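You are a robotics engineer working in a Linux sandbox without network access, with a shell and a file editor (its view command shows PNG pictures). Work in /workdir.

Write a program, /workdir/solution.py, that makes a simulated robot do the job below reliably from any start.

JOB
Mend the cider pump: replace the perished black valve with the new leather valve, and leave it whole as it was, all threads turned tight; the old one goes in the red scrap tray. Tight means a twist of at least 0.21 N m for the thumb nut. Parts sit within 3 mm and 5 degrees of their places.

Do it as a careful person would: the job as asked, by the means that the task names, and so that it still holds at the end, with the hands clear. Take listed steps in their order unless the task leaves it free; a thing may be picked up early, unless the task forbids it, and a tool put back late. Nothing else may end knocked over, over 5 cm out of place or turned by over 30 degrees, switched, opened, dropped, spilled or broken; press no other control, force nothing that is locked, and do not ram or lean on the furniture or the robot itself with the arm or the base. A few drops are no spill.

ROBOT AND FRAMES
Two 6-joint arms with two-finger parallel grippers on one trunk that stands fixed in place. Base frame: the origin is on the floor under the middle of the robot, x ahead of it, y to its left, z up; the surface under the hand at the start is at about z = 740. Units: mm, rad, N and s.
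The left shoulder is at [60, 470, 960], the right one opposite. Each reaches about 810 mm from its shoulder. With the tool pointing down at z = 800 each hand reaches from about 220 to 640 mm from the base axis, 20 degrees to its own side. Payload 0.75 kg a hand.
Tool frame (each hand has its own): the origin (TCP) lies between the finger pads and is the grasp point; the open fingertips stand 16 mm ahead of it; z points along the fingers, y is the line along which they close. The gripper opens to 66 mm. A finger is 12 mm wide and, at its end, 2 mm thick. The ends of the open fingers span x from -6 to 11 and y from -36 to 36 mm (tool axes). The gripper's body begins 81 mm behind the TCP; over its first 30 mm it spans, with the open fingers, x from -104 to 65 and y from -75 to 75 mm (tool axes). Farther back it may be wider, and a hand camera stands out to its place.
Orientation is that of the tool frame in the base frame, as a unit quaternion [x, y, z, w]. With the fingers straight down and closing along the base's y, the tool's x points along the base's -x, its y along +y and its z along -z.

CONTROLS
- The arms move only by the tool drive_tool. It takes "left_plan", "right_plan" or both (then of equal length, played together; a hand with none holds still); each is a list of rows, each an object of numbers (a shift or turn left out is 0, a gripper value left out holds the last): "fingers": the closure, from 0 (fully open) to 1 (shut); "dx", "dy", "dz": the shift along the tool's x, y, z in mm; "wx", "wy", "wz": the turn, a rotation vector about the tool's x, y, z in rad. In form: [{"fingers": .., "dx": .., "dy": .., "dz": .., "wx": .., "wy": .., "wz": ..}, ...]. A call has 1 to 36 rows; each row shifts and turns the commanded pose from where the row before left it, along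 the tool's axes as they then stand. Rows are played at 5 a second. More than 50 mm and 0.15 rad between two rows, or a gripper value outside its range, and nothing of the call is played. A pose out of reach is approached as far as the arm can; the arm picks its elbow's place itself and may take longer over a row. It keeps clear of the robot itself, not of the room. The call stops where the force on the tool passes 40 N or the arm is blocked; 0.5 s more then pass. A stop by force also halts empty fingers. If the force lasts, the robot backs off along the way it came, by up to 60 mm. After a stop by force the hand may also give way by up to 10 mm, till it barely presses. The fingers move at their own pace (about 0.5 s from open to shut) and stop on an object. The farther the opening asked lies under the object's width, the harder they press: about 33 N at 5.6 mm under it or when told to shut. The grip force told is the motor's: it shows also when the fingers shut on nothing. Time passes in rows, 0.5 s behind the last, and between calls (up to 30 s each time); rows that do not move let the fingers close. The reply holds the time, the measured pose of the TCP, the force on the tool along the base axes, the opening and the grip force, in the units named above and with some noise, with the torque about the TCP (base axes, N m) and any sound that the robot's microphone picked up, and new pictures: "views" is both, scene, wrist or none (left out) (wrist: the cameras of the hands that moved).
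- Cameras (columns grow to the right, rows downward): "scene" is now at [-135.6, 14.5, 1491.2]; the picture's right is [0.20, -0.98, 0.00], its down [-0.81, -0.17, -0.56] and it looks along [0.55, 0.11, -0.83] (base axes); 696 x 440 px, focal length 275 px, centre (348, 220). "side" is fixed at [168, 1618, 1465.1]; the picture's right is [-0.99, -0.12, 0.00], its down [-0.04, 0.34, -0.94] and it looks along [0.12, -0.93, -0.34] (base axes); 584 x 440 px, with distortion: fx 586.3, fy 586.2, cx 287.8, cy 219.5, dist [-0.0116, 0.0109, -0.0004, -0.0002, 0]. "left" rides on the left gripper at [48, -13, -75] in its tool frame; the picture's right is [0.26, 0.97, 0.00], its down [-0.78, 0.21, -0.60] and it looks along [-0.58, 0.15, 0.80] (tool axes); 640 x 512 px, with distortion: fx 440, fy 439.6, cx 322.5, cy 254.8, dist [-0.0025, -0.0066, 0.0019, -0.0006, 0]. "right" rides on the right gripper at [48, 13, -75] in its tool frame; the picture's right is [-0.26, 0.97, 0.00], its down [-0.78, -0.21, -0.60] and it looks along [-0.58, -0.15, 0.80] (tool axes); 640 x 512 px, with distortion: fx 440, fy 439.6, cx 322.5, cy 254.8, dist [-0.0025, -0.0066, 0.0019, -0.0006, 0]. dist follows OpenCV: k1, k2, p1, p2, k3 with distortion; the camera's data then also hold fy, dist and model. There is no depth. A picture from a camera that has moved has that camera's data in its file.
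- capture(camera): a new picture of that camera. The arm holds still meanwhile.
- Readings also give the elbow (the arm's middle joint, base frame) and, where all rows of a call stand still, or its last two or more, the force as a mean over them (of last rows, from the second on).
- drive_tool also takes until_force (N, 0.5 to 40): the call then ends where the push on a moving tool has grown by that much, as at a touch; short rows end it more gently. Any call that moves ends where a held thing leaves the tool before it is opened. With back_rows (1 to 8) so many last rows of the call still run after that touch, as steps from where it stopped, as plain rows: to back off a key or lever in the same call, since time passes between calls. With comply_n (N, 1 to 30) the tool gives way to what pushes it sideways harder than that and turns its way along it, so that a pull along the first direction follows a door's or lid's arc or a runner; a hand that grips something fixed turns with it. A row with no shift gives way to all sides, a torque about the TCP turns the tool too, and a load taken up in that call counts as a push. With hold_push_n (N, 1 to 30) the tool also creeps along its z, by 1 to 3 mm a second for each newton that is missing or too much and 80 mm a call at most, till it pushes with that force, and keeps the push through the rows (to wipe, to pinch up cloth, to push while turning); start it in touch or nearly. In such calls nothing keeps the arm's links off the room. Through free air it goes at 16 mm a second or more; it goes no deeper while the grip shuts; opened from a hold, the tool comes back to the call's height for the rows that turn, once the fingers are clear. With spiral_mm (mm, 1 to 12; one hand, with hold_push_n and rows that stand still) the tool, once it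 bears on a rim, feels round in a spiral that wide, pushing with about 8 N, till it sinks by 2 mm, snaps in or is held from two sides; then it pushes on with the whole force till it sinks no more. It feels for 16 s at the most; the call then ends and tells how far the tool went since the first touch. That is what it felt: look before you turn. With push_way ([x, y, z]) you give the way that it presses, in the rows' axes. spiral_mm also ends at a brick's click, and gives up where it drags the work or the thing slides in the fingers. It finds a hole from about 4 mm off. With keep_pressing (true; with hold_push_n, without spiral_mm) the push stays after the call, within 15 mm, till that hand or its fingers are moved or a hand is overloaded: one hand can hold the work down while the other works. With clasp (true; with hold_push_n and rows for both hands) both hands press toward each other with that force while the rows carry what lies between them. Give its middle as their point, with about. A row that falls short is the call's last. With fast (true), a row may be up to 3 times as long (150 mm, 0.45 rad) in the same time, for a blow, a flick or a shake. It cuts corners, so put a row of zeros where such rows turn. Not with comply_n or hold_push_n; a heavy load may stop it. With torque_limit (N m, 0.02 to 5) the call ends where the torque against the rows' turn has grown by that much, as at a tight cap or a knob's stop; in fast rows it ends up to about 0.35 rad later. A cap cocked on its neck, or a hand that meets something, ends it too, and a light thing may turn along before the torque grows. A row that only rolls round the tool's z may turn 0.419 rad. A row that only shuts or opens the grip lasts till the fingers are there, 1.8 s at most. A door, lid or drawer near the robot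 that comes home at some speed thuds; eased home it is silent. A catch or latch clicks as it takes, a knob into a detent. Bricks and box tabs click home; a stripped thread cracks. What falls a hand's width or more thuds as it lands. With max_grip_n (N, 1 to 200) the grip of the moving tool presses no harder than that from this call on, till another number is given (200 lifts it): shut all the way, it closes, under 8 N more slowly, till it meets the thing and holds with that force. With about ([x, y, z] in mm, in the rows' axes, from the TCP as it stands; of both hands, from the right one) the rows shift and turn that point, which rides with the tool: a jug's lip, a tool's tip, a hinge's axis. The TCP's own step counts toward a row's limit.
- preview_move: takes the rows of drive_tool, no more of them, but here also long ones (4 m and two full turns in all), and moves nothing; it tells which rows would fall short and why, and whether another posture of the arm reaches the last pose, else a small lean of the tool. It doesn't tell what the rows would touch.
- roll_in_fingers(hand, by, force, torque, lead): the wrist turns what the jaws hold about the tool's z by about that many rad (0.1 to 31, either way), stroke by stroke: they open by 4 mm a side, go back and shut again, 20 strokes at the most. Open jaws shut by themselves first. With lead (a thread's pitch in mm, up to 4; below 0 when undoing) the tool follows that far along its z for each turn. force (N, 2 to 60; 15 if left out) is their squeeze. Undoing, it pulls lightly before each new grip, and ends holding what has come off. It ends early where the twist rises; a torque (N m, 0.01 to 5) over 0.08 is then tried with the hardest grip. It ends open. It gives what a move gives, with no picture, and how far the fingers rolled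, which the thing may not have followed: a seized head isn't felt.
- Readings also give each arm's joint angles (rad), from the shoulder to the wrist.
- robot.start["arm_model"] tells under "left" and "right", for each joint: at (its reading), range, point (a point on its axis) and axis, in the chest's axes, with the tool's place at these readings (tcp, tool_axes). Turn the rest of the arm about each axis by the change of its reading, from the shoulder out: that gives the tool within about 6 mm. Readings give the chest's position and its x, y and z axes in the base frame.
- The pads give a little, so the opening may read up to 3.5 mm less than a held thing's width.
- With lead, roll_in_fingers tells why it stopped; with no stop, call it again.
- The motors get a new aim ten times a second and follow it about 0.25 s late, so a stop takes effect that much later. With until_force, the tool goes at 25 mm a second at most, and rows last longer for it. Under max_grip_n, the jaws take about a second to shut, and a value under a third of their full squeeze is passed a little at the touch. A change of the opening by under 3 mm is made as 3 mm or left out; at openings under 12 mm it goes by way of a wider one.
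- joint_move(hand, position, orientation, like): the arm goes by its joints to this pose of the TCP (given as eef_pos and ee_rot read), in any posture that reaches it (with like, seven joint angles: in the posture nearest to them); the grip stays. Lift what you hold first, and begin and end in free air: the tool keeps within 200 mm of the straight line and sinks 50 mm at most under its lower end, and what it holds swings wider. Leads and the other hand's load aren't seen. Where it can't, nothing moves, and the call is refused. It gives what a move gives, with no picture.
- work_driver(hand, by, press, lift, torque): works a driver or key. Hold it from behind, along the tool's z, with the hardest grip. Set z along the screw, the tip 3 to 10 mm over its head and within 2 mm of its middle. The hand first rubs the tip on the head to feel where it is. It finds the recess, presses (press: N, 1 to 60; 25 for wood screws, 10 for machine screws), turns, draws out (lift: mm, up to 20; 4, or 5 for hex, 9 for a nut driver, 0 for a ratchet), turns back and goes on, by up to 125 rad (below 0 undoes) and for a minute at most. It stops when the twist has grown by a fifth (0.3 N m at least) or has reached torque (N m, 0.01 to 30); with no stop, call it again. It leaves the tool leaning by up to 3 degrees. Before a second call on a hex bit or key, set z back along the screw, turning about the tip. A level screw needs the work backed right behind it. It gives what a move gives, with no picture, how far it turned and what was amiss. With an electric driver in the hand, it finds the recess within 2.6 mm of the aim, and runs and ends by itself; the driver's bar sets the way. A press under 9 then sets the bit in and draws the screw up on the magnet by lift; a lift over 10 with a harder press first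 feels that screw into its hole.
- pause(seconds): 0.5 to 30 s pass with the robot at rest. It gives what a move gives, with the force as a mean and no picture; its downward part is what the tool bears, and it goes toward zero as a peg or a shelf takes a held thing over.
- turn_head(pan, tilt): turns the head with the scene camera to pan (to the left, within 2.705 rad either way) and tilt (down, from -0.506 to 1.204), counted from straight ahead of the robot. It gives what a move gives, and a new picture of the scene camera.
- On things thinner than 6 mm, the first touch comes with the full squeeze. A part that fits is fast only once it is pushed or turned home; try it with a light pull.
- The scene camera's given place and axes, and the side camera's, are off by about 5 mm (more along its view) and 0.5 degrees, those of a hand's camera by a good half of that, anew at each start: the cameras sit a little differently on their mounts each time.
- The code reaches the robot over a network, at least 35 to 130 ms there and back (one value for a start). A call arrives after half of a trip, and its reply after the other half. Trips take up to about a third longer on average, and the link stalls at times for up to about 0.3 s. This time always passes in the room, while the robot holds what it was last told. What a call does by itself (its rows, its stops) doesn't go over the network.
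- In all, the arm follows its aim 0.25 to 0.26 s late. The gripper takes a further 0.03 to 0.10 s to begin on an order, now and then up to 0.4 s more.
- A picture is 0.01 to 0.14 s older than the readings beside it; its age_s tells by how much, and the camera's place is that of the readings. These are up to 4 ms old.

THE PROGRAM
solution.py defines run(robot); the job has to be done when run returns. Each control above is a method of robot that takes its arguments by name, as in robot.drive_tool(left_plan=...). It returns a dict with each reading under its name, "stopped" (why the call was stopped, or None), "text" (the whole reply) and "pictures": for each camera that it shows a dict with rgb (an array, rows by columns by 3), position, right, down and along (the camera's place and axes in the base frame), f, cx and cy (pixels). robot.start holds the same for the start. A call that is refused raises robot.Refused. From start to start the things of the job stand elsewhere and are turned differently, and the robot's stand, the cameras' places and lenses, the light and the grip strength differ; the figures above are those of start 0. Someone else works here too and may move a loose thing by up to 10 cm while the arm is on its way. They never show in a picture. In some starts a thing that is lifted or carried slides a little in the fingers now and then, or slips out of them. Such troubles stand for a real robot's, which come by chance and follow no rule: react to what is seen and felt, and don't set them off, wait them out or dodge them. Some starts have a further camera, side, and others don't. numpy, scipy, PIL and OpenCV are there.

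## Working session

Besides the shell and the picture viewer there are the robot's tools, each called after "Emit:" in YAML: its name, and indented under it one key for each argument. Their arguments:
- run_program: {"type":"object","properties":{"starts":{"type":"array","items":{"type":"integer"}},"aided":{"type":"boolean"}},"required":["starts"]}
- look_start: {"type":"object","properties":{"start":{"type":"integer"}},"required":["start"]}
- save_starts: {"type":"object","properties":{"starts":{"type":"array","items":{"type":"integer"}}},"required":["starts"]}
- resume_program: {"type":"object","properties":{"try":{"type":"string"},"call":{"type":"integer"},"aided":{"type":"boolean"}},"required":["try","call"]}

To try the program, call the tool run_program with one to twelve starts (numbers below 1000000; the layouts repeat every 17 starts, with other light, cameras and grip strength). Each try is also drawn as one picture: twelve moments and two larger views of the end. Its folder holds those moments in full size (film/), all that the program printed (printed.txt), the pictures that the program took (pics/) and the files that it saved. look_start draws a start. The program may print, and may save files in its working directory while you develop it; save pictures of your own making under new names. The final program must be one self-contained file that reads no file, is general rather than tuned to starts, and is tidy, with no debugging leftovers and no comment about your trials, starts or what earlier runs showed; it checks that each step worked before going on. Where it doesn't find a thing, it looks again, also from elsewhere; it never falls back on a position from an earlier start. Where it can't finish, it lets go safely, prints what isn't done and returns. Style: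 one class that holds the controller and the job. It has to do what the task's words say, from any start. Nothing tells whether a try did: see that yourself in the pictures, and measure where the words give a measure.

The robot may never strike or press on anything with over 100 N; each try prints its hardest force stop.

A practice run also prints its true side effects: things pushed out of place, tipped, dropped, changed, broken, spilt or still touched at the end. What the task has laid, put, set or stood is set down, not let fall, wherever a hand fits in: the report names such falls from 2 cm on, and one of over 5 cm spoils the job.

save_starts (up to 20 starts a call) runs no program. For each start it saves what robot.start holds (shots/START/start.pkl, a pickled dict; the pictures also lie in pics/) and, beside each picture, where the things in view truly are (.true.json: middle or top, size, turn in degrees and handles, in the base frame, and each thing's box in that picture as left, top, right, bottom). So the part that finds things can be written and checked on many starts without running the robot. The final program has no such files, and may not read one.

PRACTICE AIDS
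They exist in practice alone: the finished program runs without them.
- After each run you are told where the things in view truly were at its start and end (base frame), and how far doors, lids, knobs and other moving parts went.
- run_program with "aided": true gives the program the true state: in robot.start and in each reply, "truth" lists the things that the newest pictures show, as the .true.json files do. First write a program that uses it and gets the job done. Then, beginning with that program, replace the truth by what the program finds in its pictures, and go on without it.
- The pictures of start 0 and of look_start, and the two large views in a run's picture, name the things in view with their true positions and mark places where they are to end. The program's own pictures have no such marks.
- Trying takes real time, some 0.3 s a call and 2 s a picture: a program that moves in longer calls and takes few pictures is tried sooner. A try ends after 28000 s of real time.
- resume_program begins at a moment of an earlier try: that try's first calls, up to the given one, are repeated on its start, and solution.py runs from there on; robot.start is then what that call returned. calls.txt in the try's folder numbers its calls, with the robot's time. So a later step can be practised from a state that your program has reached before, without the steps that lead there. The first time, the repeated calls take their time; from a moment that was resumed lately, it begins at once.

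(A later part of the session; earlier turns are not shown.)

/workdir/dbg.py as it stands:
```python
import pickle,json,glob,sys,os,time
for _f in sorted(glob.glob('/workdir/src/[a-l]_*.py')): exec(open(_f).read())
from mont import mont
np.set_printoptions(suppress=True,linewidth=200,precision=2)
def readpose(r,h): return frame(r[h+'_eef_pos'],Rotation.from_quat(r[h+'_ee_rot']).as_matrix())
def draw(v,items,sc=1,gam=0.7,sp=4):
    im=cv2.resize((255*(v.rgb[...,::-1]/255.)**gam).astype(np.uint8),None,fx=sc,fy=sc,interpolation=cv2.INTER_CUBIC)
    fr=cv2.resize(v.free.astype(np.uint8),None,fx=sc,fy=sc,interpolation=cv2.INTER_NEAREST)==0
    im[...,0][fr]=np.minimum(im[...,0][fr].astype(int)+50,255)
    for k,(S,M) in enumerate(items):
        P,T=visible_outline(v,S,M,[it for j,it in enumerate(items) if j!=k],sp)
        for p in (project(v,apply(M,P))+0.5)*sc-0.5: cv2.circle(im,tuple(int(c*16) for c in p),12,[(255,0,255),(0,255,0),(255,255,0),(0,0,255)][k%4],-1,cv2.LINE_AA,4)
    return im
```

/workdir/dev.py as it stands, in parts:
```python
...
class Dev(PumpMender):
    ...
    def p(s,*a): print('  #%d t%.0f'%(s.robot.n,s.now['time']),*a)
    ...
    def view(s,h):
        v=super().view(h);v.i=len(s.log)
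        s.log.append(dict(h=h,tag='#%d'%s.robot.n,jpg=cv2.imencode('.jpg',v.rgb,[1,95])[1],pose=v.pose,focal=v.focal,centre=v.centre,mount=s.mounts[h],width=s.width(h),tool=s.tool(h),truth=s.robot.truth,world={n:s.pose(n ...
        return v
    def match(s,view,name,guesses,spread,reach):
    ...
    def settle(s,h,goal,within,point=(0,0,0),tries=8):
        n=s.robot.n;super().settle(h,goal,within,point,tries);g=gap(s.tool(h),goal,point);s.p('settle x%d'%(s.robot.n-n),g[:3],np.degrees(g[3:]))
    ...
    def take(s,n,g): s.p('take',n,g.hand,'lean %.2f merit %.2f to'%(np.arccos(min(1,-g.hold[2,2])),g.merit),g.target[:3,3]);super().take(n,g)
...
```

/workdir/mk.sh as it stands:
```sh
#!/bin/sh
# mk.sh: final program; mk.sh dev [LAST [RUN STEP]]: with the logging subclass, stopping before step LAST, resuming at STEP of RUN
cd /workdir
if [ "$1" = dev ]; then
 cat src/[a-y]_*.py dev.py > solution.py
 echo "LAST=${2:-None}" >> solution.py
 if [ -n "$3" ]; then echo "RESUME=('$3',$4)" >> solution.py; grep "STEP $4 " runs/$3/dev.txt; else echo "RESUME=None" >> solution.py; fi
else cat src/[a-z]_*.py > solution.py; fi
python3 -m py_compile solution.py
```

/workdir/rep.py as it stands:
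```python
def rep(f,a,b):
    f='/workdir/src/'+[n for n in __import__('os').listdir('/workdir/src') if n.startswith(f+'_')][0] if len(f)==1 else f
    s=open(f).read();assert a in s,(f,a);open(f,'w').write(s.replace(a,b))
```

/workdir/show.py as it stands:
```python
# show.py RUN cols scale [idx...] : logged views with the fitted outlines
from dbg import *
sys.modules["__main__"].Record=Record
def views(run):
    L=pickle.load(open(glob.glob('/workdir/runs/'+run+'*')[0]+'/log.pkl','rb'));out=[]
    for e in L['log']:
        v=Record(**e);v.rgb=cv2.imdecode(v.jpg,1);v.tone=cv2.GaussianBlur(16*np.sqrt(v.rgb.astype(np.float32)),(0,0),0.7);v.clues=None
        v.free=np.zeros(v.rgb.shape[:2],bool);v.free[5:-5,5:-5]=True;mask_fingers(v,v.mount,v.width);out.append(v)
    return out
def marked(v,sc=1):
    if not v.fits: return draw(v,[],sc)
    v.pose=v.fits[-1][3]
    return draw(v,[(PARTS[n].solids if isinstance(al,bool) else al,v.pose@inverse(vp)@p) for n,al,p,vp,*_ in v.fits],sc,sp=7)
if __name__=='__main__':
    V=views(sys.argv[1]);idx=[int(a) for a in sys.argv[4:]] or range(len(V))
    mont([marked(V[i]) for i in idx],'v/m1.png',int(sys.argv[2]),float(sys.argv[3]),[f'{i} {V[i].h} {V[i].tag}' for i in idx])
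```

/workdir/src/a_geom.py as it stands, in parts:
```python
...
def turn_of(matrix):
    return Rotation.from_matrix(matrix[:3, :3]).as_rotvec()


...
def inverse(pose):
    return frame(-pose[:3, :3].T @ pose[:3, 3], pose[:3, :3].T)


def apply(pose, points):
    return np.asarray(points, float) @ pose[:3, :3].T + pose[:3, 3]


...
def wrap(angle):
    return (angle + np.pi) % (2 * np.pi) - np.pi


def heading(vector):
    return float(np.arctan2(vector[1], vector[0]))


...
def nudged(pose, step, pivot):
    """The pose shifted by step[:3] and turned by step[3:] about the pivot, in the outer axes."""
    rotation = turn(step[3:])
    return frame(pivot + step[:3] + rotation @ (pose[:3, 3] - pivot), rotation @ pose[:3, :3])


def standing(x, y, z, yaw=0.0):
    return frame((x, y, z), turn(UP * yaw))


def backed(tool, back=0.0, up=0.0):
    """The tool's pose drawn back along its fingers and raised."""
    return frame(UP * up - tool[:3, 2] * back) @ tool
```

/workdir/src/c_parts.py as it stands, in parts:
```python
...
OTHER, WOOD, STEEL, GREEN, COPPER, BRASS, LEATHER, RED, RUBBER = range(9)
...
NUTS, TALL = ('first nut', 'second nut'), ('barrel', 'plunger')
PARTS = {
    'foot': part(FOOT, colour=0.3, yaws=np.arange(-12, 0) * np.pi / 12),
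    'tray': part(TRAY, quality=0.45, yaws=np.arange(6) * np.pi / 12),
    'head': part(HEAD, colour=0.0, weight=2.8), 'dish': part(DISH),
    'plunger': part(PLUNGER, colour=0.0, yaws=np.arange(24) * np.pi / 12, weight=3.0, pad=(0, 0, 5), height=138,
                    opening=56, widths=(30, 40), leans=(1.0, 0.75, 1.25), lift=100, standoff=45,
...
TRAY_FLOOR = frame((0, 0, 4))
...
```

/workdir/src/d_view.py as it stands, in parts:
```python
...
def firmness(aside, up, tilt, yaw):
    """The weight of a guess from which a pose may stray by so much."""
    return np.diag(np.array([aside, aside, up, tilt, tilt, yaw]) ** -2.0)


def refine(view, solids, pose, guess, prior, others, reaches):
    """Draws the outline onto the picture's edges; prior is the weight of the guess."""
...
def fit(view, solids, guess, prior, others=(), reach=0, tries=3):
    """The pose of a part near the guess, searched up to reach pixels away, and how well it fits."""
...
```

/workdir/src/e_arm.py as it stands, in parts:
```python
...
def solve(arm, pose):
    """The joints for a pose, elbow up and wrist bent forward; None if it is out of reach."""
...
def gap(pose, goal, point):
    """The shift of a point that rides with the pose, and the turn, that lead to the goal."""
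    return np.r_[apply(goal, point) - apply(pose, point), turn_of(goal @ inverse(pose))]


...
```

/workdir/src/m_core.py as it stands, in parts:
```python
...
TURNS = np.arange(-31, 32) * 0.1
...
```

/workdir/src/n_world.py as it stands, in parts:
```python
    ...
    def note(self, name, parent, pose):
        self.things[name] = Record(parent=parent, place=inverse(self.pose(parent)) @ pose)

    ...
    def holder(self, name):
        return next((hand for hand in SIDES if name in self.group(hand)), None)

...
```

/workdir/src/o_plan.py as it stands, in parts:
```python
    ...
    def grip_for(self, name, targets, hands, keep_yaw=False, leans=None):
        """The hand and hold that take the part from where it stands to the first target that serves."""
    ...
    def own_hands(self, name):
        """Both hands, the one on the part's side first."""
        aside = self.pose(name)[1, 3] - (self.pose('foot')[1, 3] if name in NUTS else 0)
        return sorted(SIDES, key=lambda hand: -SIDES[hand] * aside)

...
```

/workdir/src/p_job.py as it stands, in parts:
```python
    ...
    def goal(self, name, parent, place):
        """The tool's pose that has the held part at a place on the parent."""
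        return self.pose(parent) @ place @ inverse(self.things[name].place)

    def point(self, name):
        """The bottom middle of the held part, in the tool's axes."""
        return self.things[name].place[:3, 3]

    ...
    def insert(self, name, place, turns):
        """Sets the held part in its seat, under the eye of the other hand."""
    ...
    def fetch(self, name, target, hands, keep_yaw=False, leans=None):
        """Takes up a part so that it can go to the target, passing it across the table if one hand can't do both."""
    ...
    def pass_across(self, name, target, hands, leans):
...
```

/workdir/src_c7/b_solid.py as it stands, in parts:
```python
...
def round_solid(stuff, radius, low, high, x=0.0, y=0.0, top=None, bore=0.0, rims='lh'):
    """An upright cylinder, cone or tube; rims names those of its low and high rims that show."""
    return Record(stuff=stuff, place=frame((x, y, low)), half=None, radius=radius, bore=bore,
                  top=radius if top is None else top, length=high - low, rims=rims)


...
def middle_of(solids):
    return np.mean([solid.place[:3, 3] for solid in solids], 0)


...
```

```bash
cd /workdir; cat rep.py; cat t36.py; cat mock.py | head -120
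```

```text
def rep(f,a,b):
    f='/workdir/src/'+[n for n in __import__('os').listdir('/workdir/src') if n.startswith(f+'_')][0] if len(f)==1 else f
    s=open(f).read();assert a in s,(f,a);open(f,'w').write(s.replace(a,b))
from show import *
V=views('039')
def ev(S,idx,name):
    q=[];z=[]
    for i in idx:
        v=V[i];n,al,p,vp=[f for f in v.fits if f[0]==name][-1][:4];v.pose=vp
        oth=[(PARTS['foot'].solids,v.world['foot'])]+[(t.solids,P) for t,P in v.hiding]
        r=fit(v,S,p,firmness(3,4,.025,.001),oth,24);q.append(r.quality);z.append(np.r_[r.pose[:3,3]-p[:3,3],np.degrees(np.arccos(min(1,r.pose[2,2])))])
    return np.array(q),np.array(z)
for rb in (12,12.4,12.8):
  for th in (3.5,4,4.5):
    for top in (17.6,18.2):
        q,z=ev([round_solid(LEATHER,27,0,th),round_solid(BRASS,rb,th,top)],(22,23,24,25,26,27),'new valve');print(rb,th,top,q,q.mean().round(3),z[:,2])
for rims in ('h','lh'):
    q,z=ev([round_solid(RUBBER,27,0,4),round_solid(RUBBER,12.4,4,18,rims=rims)],(17,18,19,21),'old valve');print(rims,q,z[:,2],z[:,3])
import pickle,json,glob,sys,time
exec(''.join(open(f).read() for f in sorted(glob.glob('/workdir/src/[a-y]_*.py'))))
np.set_printoptions(suppress=True,linewidth=200,precision=2)
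def truth(i):
    S=pickle.load(open(f'/workdir/shots/{i%17}/start.pkl','rb'));T={}
    for f in glob.glob(f'/workdir/shots/{i%17}/pics/*.true.json'):
        for o in json.load(open(f))['things']:
            if 'centre' in o: T[o['name']]=o
    def P(n,z,d): o=T.get(n,d);return standing(o['centre'][0],o['centre'][1],z,np.radians(o['yaw']))
    W={'foot':P('cider pump foot',740,0),'new valve':P('new leather valve',744,dict(centre=(450,380),yaw=0)),'tray':P('red scrap tray',740,dict(centre=(520,-300),yaw=0))}
    if i>=17:
        r=np.random.default_rng(i)
        while 1:
            f=(r.uniform(310,465),r.uniform(-100,120));v=(r.uniform(400,505),r.uniform(200,490));t=(r.uniform(430,590),r.uniform(-380,-100))
            if np.hypot(*np.subtract(f,v))>215 and np.hypot(*np.subtract(f,t))>215: break
        W={'foot':standing(*f,740,r.uniform(-2.3,-.75)),'new valve':standing(*v,744),'tray':standing(*t,740,r.uniform(-.3,.3))}
    return S,W
class Fake:
    class Refused(Exception): pass
    def __init__(s,S): s.start=S;s.now=dict(S);s.now['stopped']=None;s.t=0;s.cmd={};s.q={};s.grip=24
    def drive_tool(s,**k):
        h='left' if 'left_plan' in k else 'right';rows=k[h+'_plan'];assert 1<=len(rows)<=36;s.t+=.65+.2*len(rows);arm=s.m.arms[h]
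        if h not in s.cmd: s.cmd[h]=s.m.read(h);s.q[h]=s.m.joints(h)
        for r in rows:
            d=[r.get(a,0) for a in ('dx','dy','dz','wx','wy','wz')];s.cmd[h]=s.cmd[h]@frame(d[:3],turn(d[3:]))
            a=solve(arm,s.cmd[h]);assert a is not None and a[2]>.2,'short %s'%a
            sag,play=lag_terms(arm,s.q[h],s.m.motors[h].pivot,s.m.load(h));a=a-sag@LAG_MEAN;play=play@LAG_MEAN;s.q[h]=np.clip(s.q[h],a-play,a+play)
            if 'fingers' in r: s.now[h+'_width']=max(66*(1-r['fingers']),s.grip if r['fingers']==1 else 0);s.t+=.3
        T=forward(arm,s.q[h])[0];s.now[h+'_eef_pos']=T[:3,3];s.now[h+'_ee_rot']=Rotation.from_matrix(T[:3,:3]).as_quat();s.now[h+'_joint angles']=np.insert(s.q[h],2,0)
        return dict(s.now)
class M(PumpMender):
    def __init__(s,i):
        S,s.W=truth(i);r=Fake(S);r.m=s;super().__init__(r);s.out=[];s.views=0
    def calibrate_cameras(s):
        for h in SIDES: s.mounts[h]=inverse(s.read(h))@camera_pose(s.now['pictures'][h])
    def view(s,h): s.views+=1;return Record(pose=s.tool(h)@s.mounts[h],focal=np.array([440,440.]),centre=np.array([320,256.]))
    def discover(s,v,n):
        p=project(v,s.W[n][:3,3])
        if not(40<p[0]<600 and 30<p[1]<400): return False
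        s.note(n,'table',s.W[n]);return True
    def sight(s,h,n): s.views+=1
    def match(s,v,n,g,p,r): return Record(pose=g[0],weight=p)
    def vantages(s,h,n):
        r=super().vantages(h,n);s.out.append('eye'+'+'.join('%.1f/%.1f'%(wrap(heading(t[:3,1])-1.57),np.arccos(min(1,-t[2,2]))) for t in r));return r
    def clamp(s,h,n): s.robot.grip=np.mean(PARTS[n].widths);super().clamp(h,n)
    def slide(s,h,g,p,end,stride=5):
        r=super().slide(h,g,p,max(0,end),stride)
        if abs(r-max(0,end))>2: s.out.append('slide!%.0f/%.0f'%(r,end))
        return r
    def comes_away(s,h): return s.holder(NUTS[0]) is None and s.holder(NUTS[1]) is None
    def twist(s,n,k,a,**o): s.robot.grip=26;super().twist(n,k,a,**o);return bool(o) and s.things[n].place[2,3]<=156
    def wring(s,n,k): super().wring(n,k);return .45
    def strokes_for(s,n,rolls=True):
        b=super().strokes_for(n,rolls)
        if len(s.out)<2 or not rolls: s.out.append('%s%s %.1f/%.2f'%('arc' if b.arcs else 'rol',b.hand[0],b.span,b.lean))
        return b
    def take(s,n,g):
        s.out.append('%s:%s%.1f m%.1f'%(n[:3],g.hand[0],np.arccos(min(1,-g.hold[2,2])),g.merit))
        super().take(n,g)
    def release(s,n,p,pl,w):
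        if p=='table': s.out.append('>(%d,%d)'%tuple(pl[:2,3]))
        super().release(n,p,pl,w)
    def recover(s,n): s.out.append('RECOVER %s'%n);super().recover(n)
    def route(s,h,g):
        try: return super().route(h,g)
        except RuntimeError:
            pts,sc=s.outside(h),s.scene(s.group(h))
            print('NOWAY',h,[(T[:3,3],s.joints_for(h,T),round(room(s.arms[h],s.joints(h),T,pts,sc),1)) for T in (s.tool(h),g)],s.group(h));raise
    def travel(s,h,g):
        if V: print('travel',h,g[:3,3],'way %.2f lean %.2f'%(heading(g[:3,1])-1.57,np.arccos(-g[2,2])),s.joints_for(h,g),flush=True)
        super().travel(h,g)
V=0
if __name__=='__main__':
    import traceback
    V='v' in sys.argv
    for i in [int(a) for a in sys.argv[1:] if a!='v']:
        m=M(i);t=time.time()
        try:
            for st in m.steps(): m.persist(*st[1:])
            m.let_go();r='OK'
        except Exception as e:
            r='FAIL %s: %r'%(st[0],e)
            if V or not isinstance(e,RuntimeError): traceback.print_exc()
        print(i,m.W['foot'][:2,3].round(),round(np.degrees(heading(m.W['foot'][:3,0]))),r,'sim %.0f cpu %.0f views %d'%(m.robot.t,time.time()-t,m.views),' '.join(m.out),flush=True)
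```

```bash
cd /workdir; cp -r src src_c8; cat > e1.py <<'EOF'
from rep import rep
rep('c',"NEW_VALVE = [round_solid(LEATHER, 27, 0, 4, rims='h'), round_solid(BRASS, 12, 4, 18)]",
 "NEW_VALVE = [round_solid(LEATHER, 27, 0, 3.6), round_solid(BRASS, 12.6, 3.6, 17.7)]")
rep('c',"OLD_VALVE = [round_solid(RUBBER, 27, 0, 4, rims='h'), round_solid(RUBBER, 12, 4, 18, rims='h')]",
 "OLD_VALVE = [round_solid(RUBBER, 27, 0, 3.6), round_solid(RUBBER, 12.6, 3.6, 17.7, rims='h')]")
rep('d',"""            stray = np.r_[pivot - apply(guess, middle), turn_of(pose @ inverse(guess))]
            pose = nudged(pose, np.linalg.solve(weight, slope.T @ (share * error) - prior @ stray), pivot)
""","""            pull = slope.T @ (share * error) - prior @ gap(guess, pose, middle)
            pose = nudged(pose, np.linalg.solve(weight, pull), pivot)
""")
rep('d',"""    best = max(rough, key=lambda result: result.quality * np.sqrt(result.count / most))
    best = refine(view, solids, best.pose, guess, prior, others, (5, 4, 3, 2.5))
""","""    strays = [gap(guess, result.pose, middle_of(solids)) for result in rough]
    best = rough[np.argmax([result.quality * np.sqrt(result.count / most) * np.exp(-stray @ prior @ stray / 50)
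                            for result, stray in zip(rough, strays)])]
    best = refine(view, solids, best.pose, guess, prior, others, (5, 4, 3, 2.5))
""")
g='''def gap(pose, goal, point):
    """The shift of a point that rides with the pose, and the turn, that lead to the goal."""
    return np.r_[apply(goal, point) - apply(pose, point), turn_of(goal @ inverse(pose))]


'''
rep('e',g,'')
rep('a','def standing(',g+'def standing(')
rep('m',"surprise = np.r_[pivot - apply(foot, middle), turn_of(seen.pose @ inverse(foot))]","surprise = gap(foot, seen.pose, middle)")
rep('m',"stuck < 4","stuck < 3")
rep('p',"""            self.settle(hand, backed(goal, up=above), (0.8, 2.2, 0.015, 0.015), self.point(name), tries=6)
""","""            self.settle(hand, backed(goal, up=above), within, self.point(name), tries=6)
""")
rep('p',"""        hand, (above, below, guide) = self.holder(name), gate
""","""        hand, (above, below, guide) = self.holder(name), gate
        within = 0.8, 2.2, 0.015 if name in TALL else 0.03, 0.012 if name == 'plunger' else 0.05
""")
rep('p','''    def fetch(self, name, target, hands, keep_yaw=False, leans=None):
        """Takes up a part so that it can go to the target, passing it across the table if one hand can't do both."""
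        for _ in range(3):
            grip = self.grip_for(name, [target], hands, keep_yaw, leans)
            if grip is not None:
                return self.take(name, grip)
            self.pass_across(name, target, hands, leans)
''','''    def fetch(self, name, targets, hands, keep_yaw=False, leans=None):
        """Takes up a part for the target that it gives, passing it across the table if one hand can't do both."""
        for _ in range(3):
            grip = self.grip_for(name, targets, hands, keep_yaw, leans)
            if grip is not None:
                self.take(name, grip)
                return grip.target
            self.pass_across(name, targets[0], hands, leans)
''')
rep('p',"self.fetch(name, self.pose('tray') @ TRAY_FLOOR, self.own_hands(name))","self.fetch(name, [self.pose('tray') @ TRAY_FLOOR], self.own_hands(name))")
rep('p',"self.fetch(name, self.pose('foot') @ tip, [hand], leans=[arcs.lean])","self.fetch(name, [self.pose('foot') @ tip], [hand], leans=[arcs.lean])")
rep('p','''        keep_yaw = len(PARTS[name].yaws) > 1
        self.fetch(name, self.pose('foot') @ place, self.own_hands(name), keep_yaw)
        self.insert(name, place, [0.0] if keep_yaw else TURNS)
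''','''        foot, keep_yaw = self.pose('foot'), len(PARTS[name].yaws) > 1
        seats = [foot @ place @ standing(0, 0, 0, angle) for angle in (QUARTERS if name == 'guard' else [0])]
        seat = self.fetch(name, seats, self.own_hands(name), keep_yaw)
        self.insert(name, inverse(foot) @ seat, [0.0] if keep_yaw else TURNS)
''')
rep('m',"TURNS = np.arange(-31, 32) * 0.1\n","TURNS, QUARTERS = np.arange(-31, 32) * 0.1, np.array([0, 1, -1, 2]) * np.pi / 2\n")
rep('n','''        x, y, z = seen.pose[:3, 3]
        if name == 'foot':
            self.belief[self.slots['foot']] = x, y, heading(seen.pose[:3, 0])
''','''        (x, y, z), yaw = seen.pose[:3, 3], heading(seen.pose[:3, 0])
        if name == 'guard':
            yaw += min(QUARTERS, key=lambda angle: abs(wrap(yaw + angle - heading(self.pose(name)[:3, 0]))))
        if name == 'foot':
            self.belief[self.slots['foot']] = x, y, yaw
''')
rep('n',"self.note(name, 'table', standing(x, y, z, heading(seen.pose[:3, 0])))\n        return True","self.note(name, 'table', standing(x, y, z, yaw))\n        return True")
rep('n',"seen = self.match(self.view(hand), name, [self.pose(name)], firmness(2.5, 4, 0.02, 0.001), 30)",
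"prior = firmness(2.5, 4, 0.02 if name in TALL else 0.008, 0.001)\n        seen = self.match(self.view(hand), name, [self.pose(name)], prior, 30)")
EOF
python3 e1.py; cat > t37.py <<'EOF'
from show import *
V=views('039')
for i,v in enumerate(V):
  for f in v.fits:
    if f[0] in('new valve','old valve'):
        name=f[0];p=f[2];v.pose=f[3]
        oth=[(PARTS['foot'].solids,v.world['foot'])]+[(t.solids,P) for t,P in v.hiding]
        r=fit(v,PARTS[name].solids,v.world[name],firmness(3,4,.008,.001),oth,24)
        print(i,name,'q%.2f c%.2f n%d'%(r.quality,r.colour,r.count),(r.pose[:3,3]-p[:3,3]).round(1),np.degrees(np.arccos(min(1,r.pose[2,2]))).round(1))
EOF
python3 t37.py; sh mk.sh dev None 030_start0 3
```

```text
17 old valve q0.77 c0.97 n198 [2.3 0.1 0.3] 0.2
18 old valve q0.56 c0.96 n200 [-0.3  0.2  0.3] 0.4
19 old valve q0.86 c0.78 n190 [ 0.4 -0.3 -0. ] 0.2
21 old valve q0.94 c0.52 n106 [ 1.1  0.1 -1.2] 0.1
22 new valve q0.90 c0.28 n187 [ 1.8  3.5 -1.7] 0.3
23 new valve q0.90 c0.24 n220 [ 0.3  0.6 -0.1] 0.2
24 new valve q0.87 c0.47 n205 [0.1 0.4 0. ] 0.5
25 new valve q0.89 c0.25 n205 [ 0.6  0.1 -0.1] 0.5
26 new valve q0.76 c0.25 n52 [2.1 2.1 1.3] 0.4
27 new valve q0.83 c0.39 n69 [-0.7  0.4  2.3] 0.6
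28 new valve q0.86 c0.41 n31 [-0.7  1.1 -0.8] 1.4
29 new valve q0.99 c0.32 n63 [-0.   0.2  0.6] 0.1
  #338 t560 === STEP 3 barrel
```

```bash
cd /workdir; sed -i 's/firmness(3,4,.008,.001)/firmness(2.5,4,.02,.001)/' t37.py; python3 t37.py
```

```text
17 old valve q0.77 c0.97 n198 [2.2 0.1 0.4] 0.5
18 old valve q0.57 c0.96 n200 [-0.1 -0.   0.2] 0.8
19 old valve q0.86 c0.78 n190 [ 0.5 -0.4 -0. ] 0.3
21 old valve q0.94 c0.52 n106 [ 1.1  0.1 -1.3] 0.3
22 new valve q0.91 c0.28 n187 [ 1.6  3.1 -1.4] 0.6
23 new valve q0.90 c0.24 n220 [ 0.3  0.5 -0. ] 0.4
24 new valve q0.88 c0.47 n205 [0.  0.2 0. ] 1.0
25 new valve q0.89 c0.25 n205 [0.2 0.  0.1] 1.1
26 new valve q0.79 c0.24 n52 [2.1 2.1 1.2] 0.4
27 new valve q0.81 c0.39 n69 [-0.6  0.2  2.4] 0.7
28 new valve q0.86 c0.42 n31 [-0.6  0.8 -0.6] 1.3
29 new valve q0.98 c0.32 n63 [-0.1  0.4  0.4] 0.5
```

```bash
cd /workdir; cat > e1.py <<'EOF'
from rep import rep
rep('n',"prior = firmness(2.5, 4, 0.02 if name in TALL else 0.008, 0.001)\n        seen = self.match(self.view(hand), name, [self.pose(name)], prior, 30)","seen = self.match(self.view(hand), name, [self.pose(name)], firmness(2.5, 4, 0.02, 0.001), 30)")
EOF
python3 e1.py; sh mk.sh dev None 030_start0 3; export OMP_NUM_THREADS=1; (python3 mock.py 0 > /tmp/m0.txt &  python3 mock.py 9 > /tmp/m1.txt; wait); cat /tmp/m0.txt /tmp/m1.txt
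```

```text
  #338 t560 === STEP 3 barrel
0 [391.  52.] -109 OK sim 1093 cpu 74 views 105 roll 1.2/0.00 >(445,240) >(445,-320) plu:l1.0 m1.0 >(285,280) bar:l0.9 m1.0 >(285,440) gua:l0.8 m1.0 >(285,160) old:r0.8 m1.0 new:l0.6 m1.0 eye2.2/0.2+0.7/0.4 slide!-2/-4 gua:l0.8 m1.0 eye1.5/0.0+2.2/0.2 bar:l0.9 m1.0 eye2.0/0.2+0.2/0.4 plu:l1.0 m1.0 eye1.3/0.4+2.2/0.4 sec:r0.0 m1.0 eye-1.5/0.5+-0.4/0.4 fir:l0.0 m1.0 eye2.0/0.4+0.9/0.5
9 [377. 117.] -83 OK sim 1135 cpu 78 views 107 roll 1.2/0.00 >(445,320) >(381,280) plu:l1.0 m1.0 >(285,360) bar:l0.9 m1.0 >(317,440) gua:l0.8 m1.0 >(381,360) old:r0.8 m0.9 new:l0.6 m1.0 eye1.1/0.4+2.2/0.4 gua:l0.8 m1.0 eye2.0/0.2+2.0/0.2 bar:l0.9 m1.0 eye2.0/0.4+0.2/0.4 plu:l1.0 m1.0 eye1.1/0.4+2.0/0.4 sec:l0.0 m1.0 eye1.3/0.4+2.2/0.4 fir:l0.0 m1.0 eye1.5/0.2+1.5/0.2
```

Emit:
resume_program:
  try: "030_start0"
  call: 338
  aided: true

```text
start 0: the program ran to its end; ended at 1404 s after 565 calls; force stops 0; side effects: none; picture: runs/040_start0/film.png
truly, at the start (base frame, mm): cider pump foot middle [391.0, 52.0, 822.0], turned -109.0 degrees; new leather valve middle [450.0, 390.0, 753.0], turned -90.0 degrees; copper barrel middle [391.0, 52.0, 836.0], turned -109.0 degrees; pump plunger middle [391.0, 52.0, 875.0], turned -109.0 degrees; pump head middle [374.0, 58.0, 899.0], turned -109.0 degrees; thumb nut middle [410.0, 107.0, 905.0], turned -109.0 degrees; thumb nut middle [372.0, -3.0, 905.0], turned -109.0 degrees; plunger grip middle [391.0, 52.0, 946.0], turned -109.0 degrees; red scrap tray top [457.0, -178.0, 744.0], turned -85.0 degrees; red scrap tray middle [457.0, -178.0, 752.0], turned -85.0 degrees
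truly, at the end (base frame, mm): cider pump foot middle [388.0, 64.0, 822.0], turned -106.0 degrees; new leather valve middle [390.0, 63.0, 791.0], turned -156.0 degrees; copper barrel middle [389.0, 64.0, 836.0], turned 98.0 degrees; pump head middle [372.0, 69.0, 899.0], turned -106.0 degrees; thumb nut middle [559.0, 36.0, 749.0], turned -72.0 degrees; thumb nut middle [372.0, 8.0, 911.0], turned 121.0 degrees; plunger grip middle [388.0, 63.0, 946.0], turned -108.0 degrees; perished black valve middle [458.0, -169.0, 753.0], turned -138.0 degrees; red scrap tray top [457.0, -178.0, 744.0], turned -85.0 degrees; white spares dish middle [450.0, 390.0, 746.0], turned -90.0 degrees; red scrap tray middle [457.0, -178.0, 752.0], turned -85.0 degrees
t1404 #513 t825 RECOVER guard ['on.py", line 1423, in approach', 'ution.py", line 1145, in sight'] | #865 SOUND heard: thud | #867 t1344 RECOVER foot ['ution.py", line 1858, in clamp', 'ution.py", line 1443, in clamp'] | #884 t1371 RECOVER foot ['ution.py", line 1858, in clamp', 'ution.py", line 1443, in clamp'] | #901 t1399 RECOVER foot ['ution.py", line 1858, in clamp', 'ution.py", line 1443, in clamp'] | Stopped, as dev limit. Not done: tighten the first nut; tighten the second nut | steps done: 10
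```

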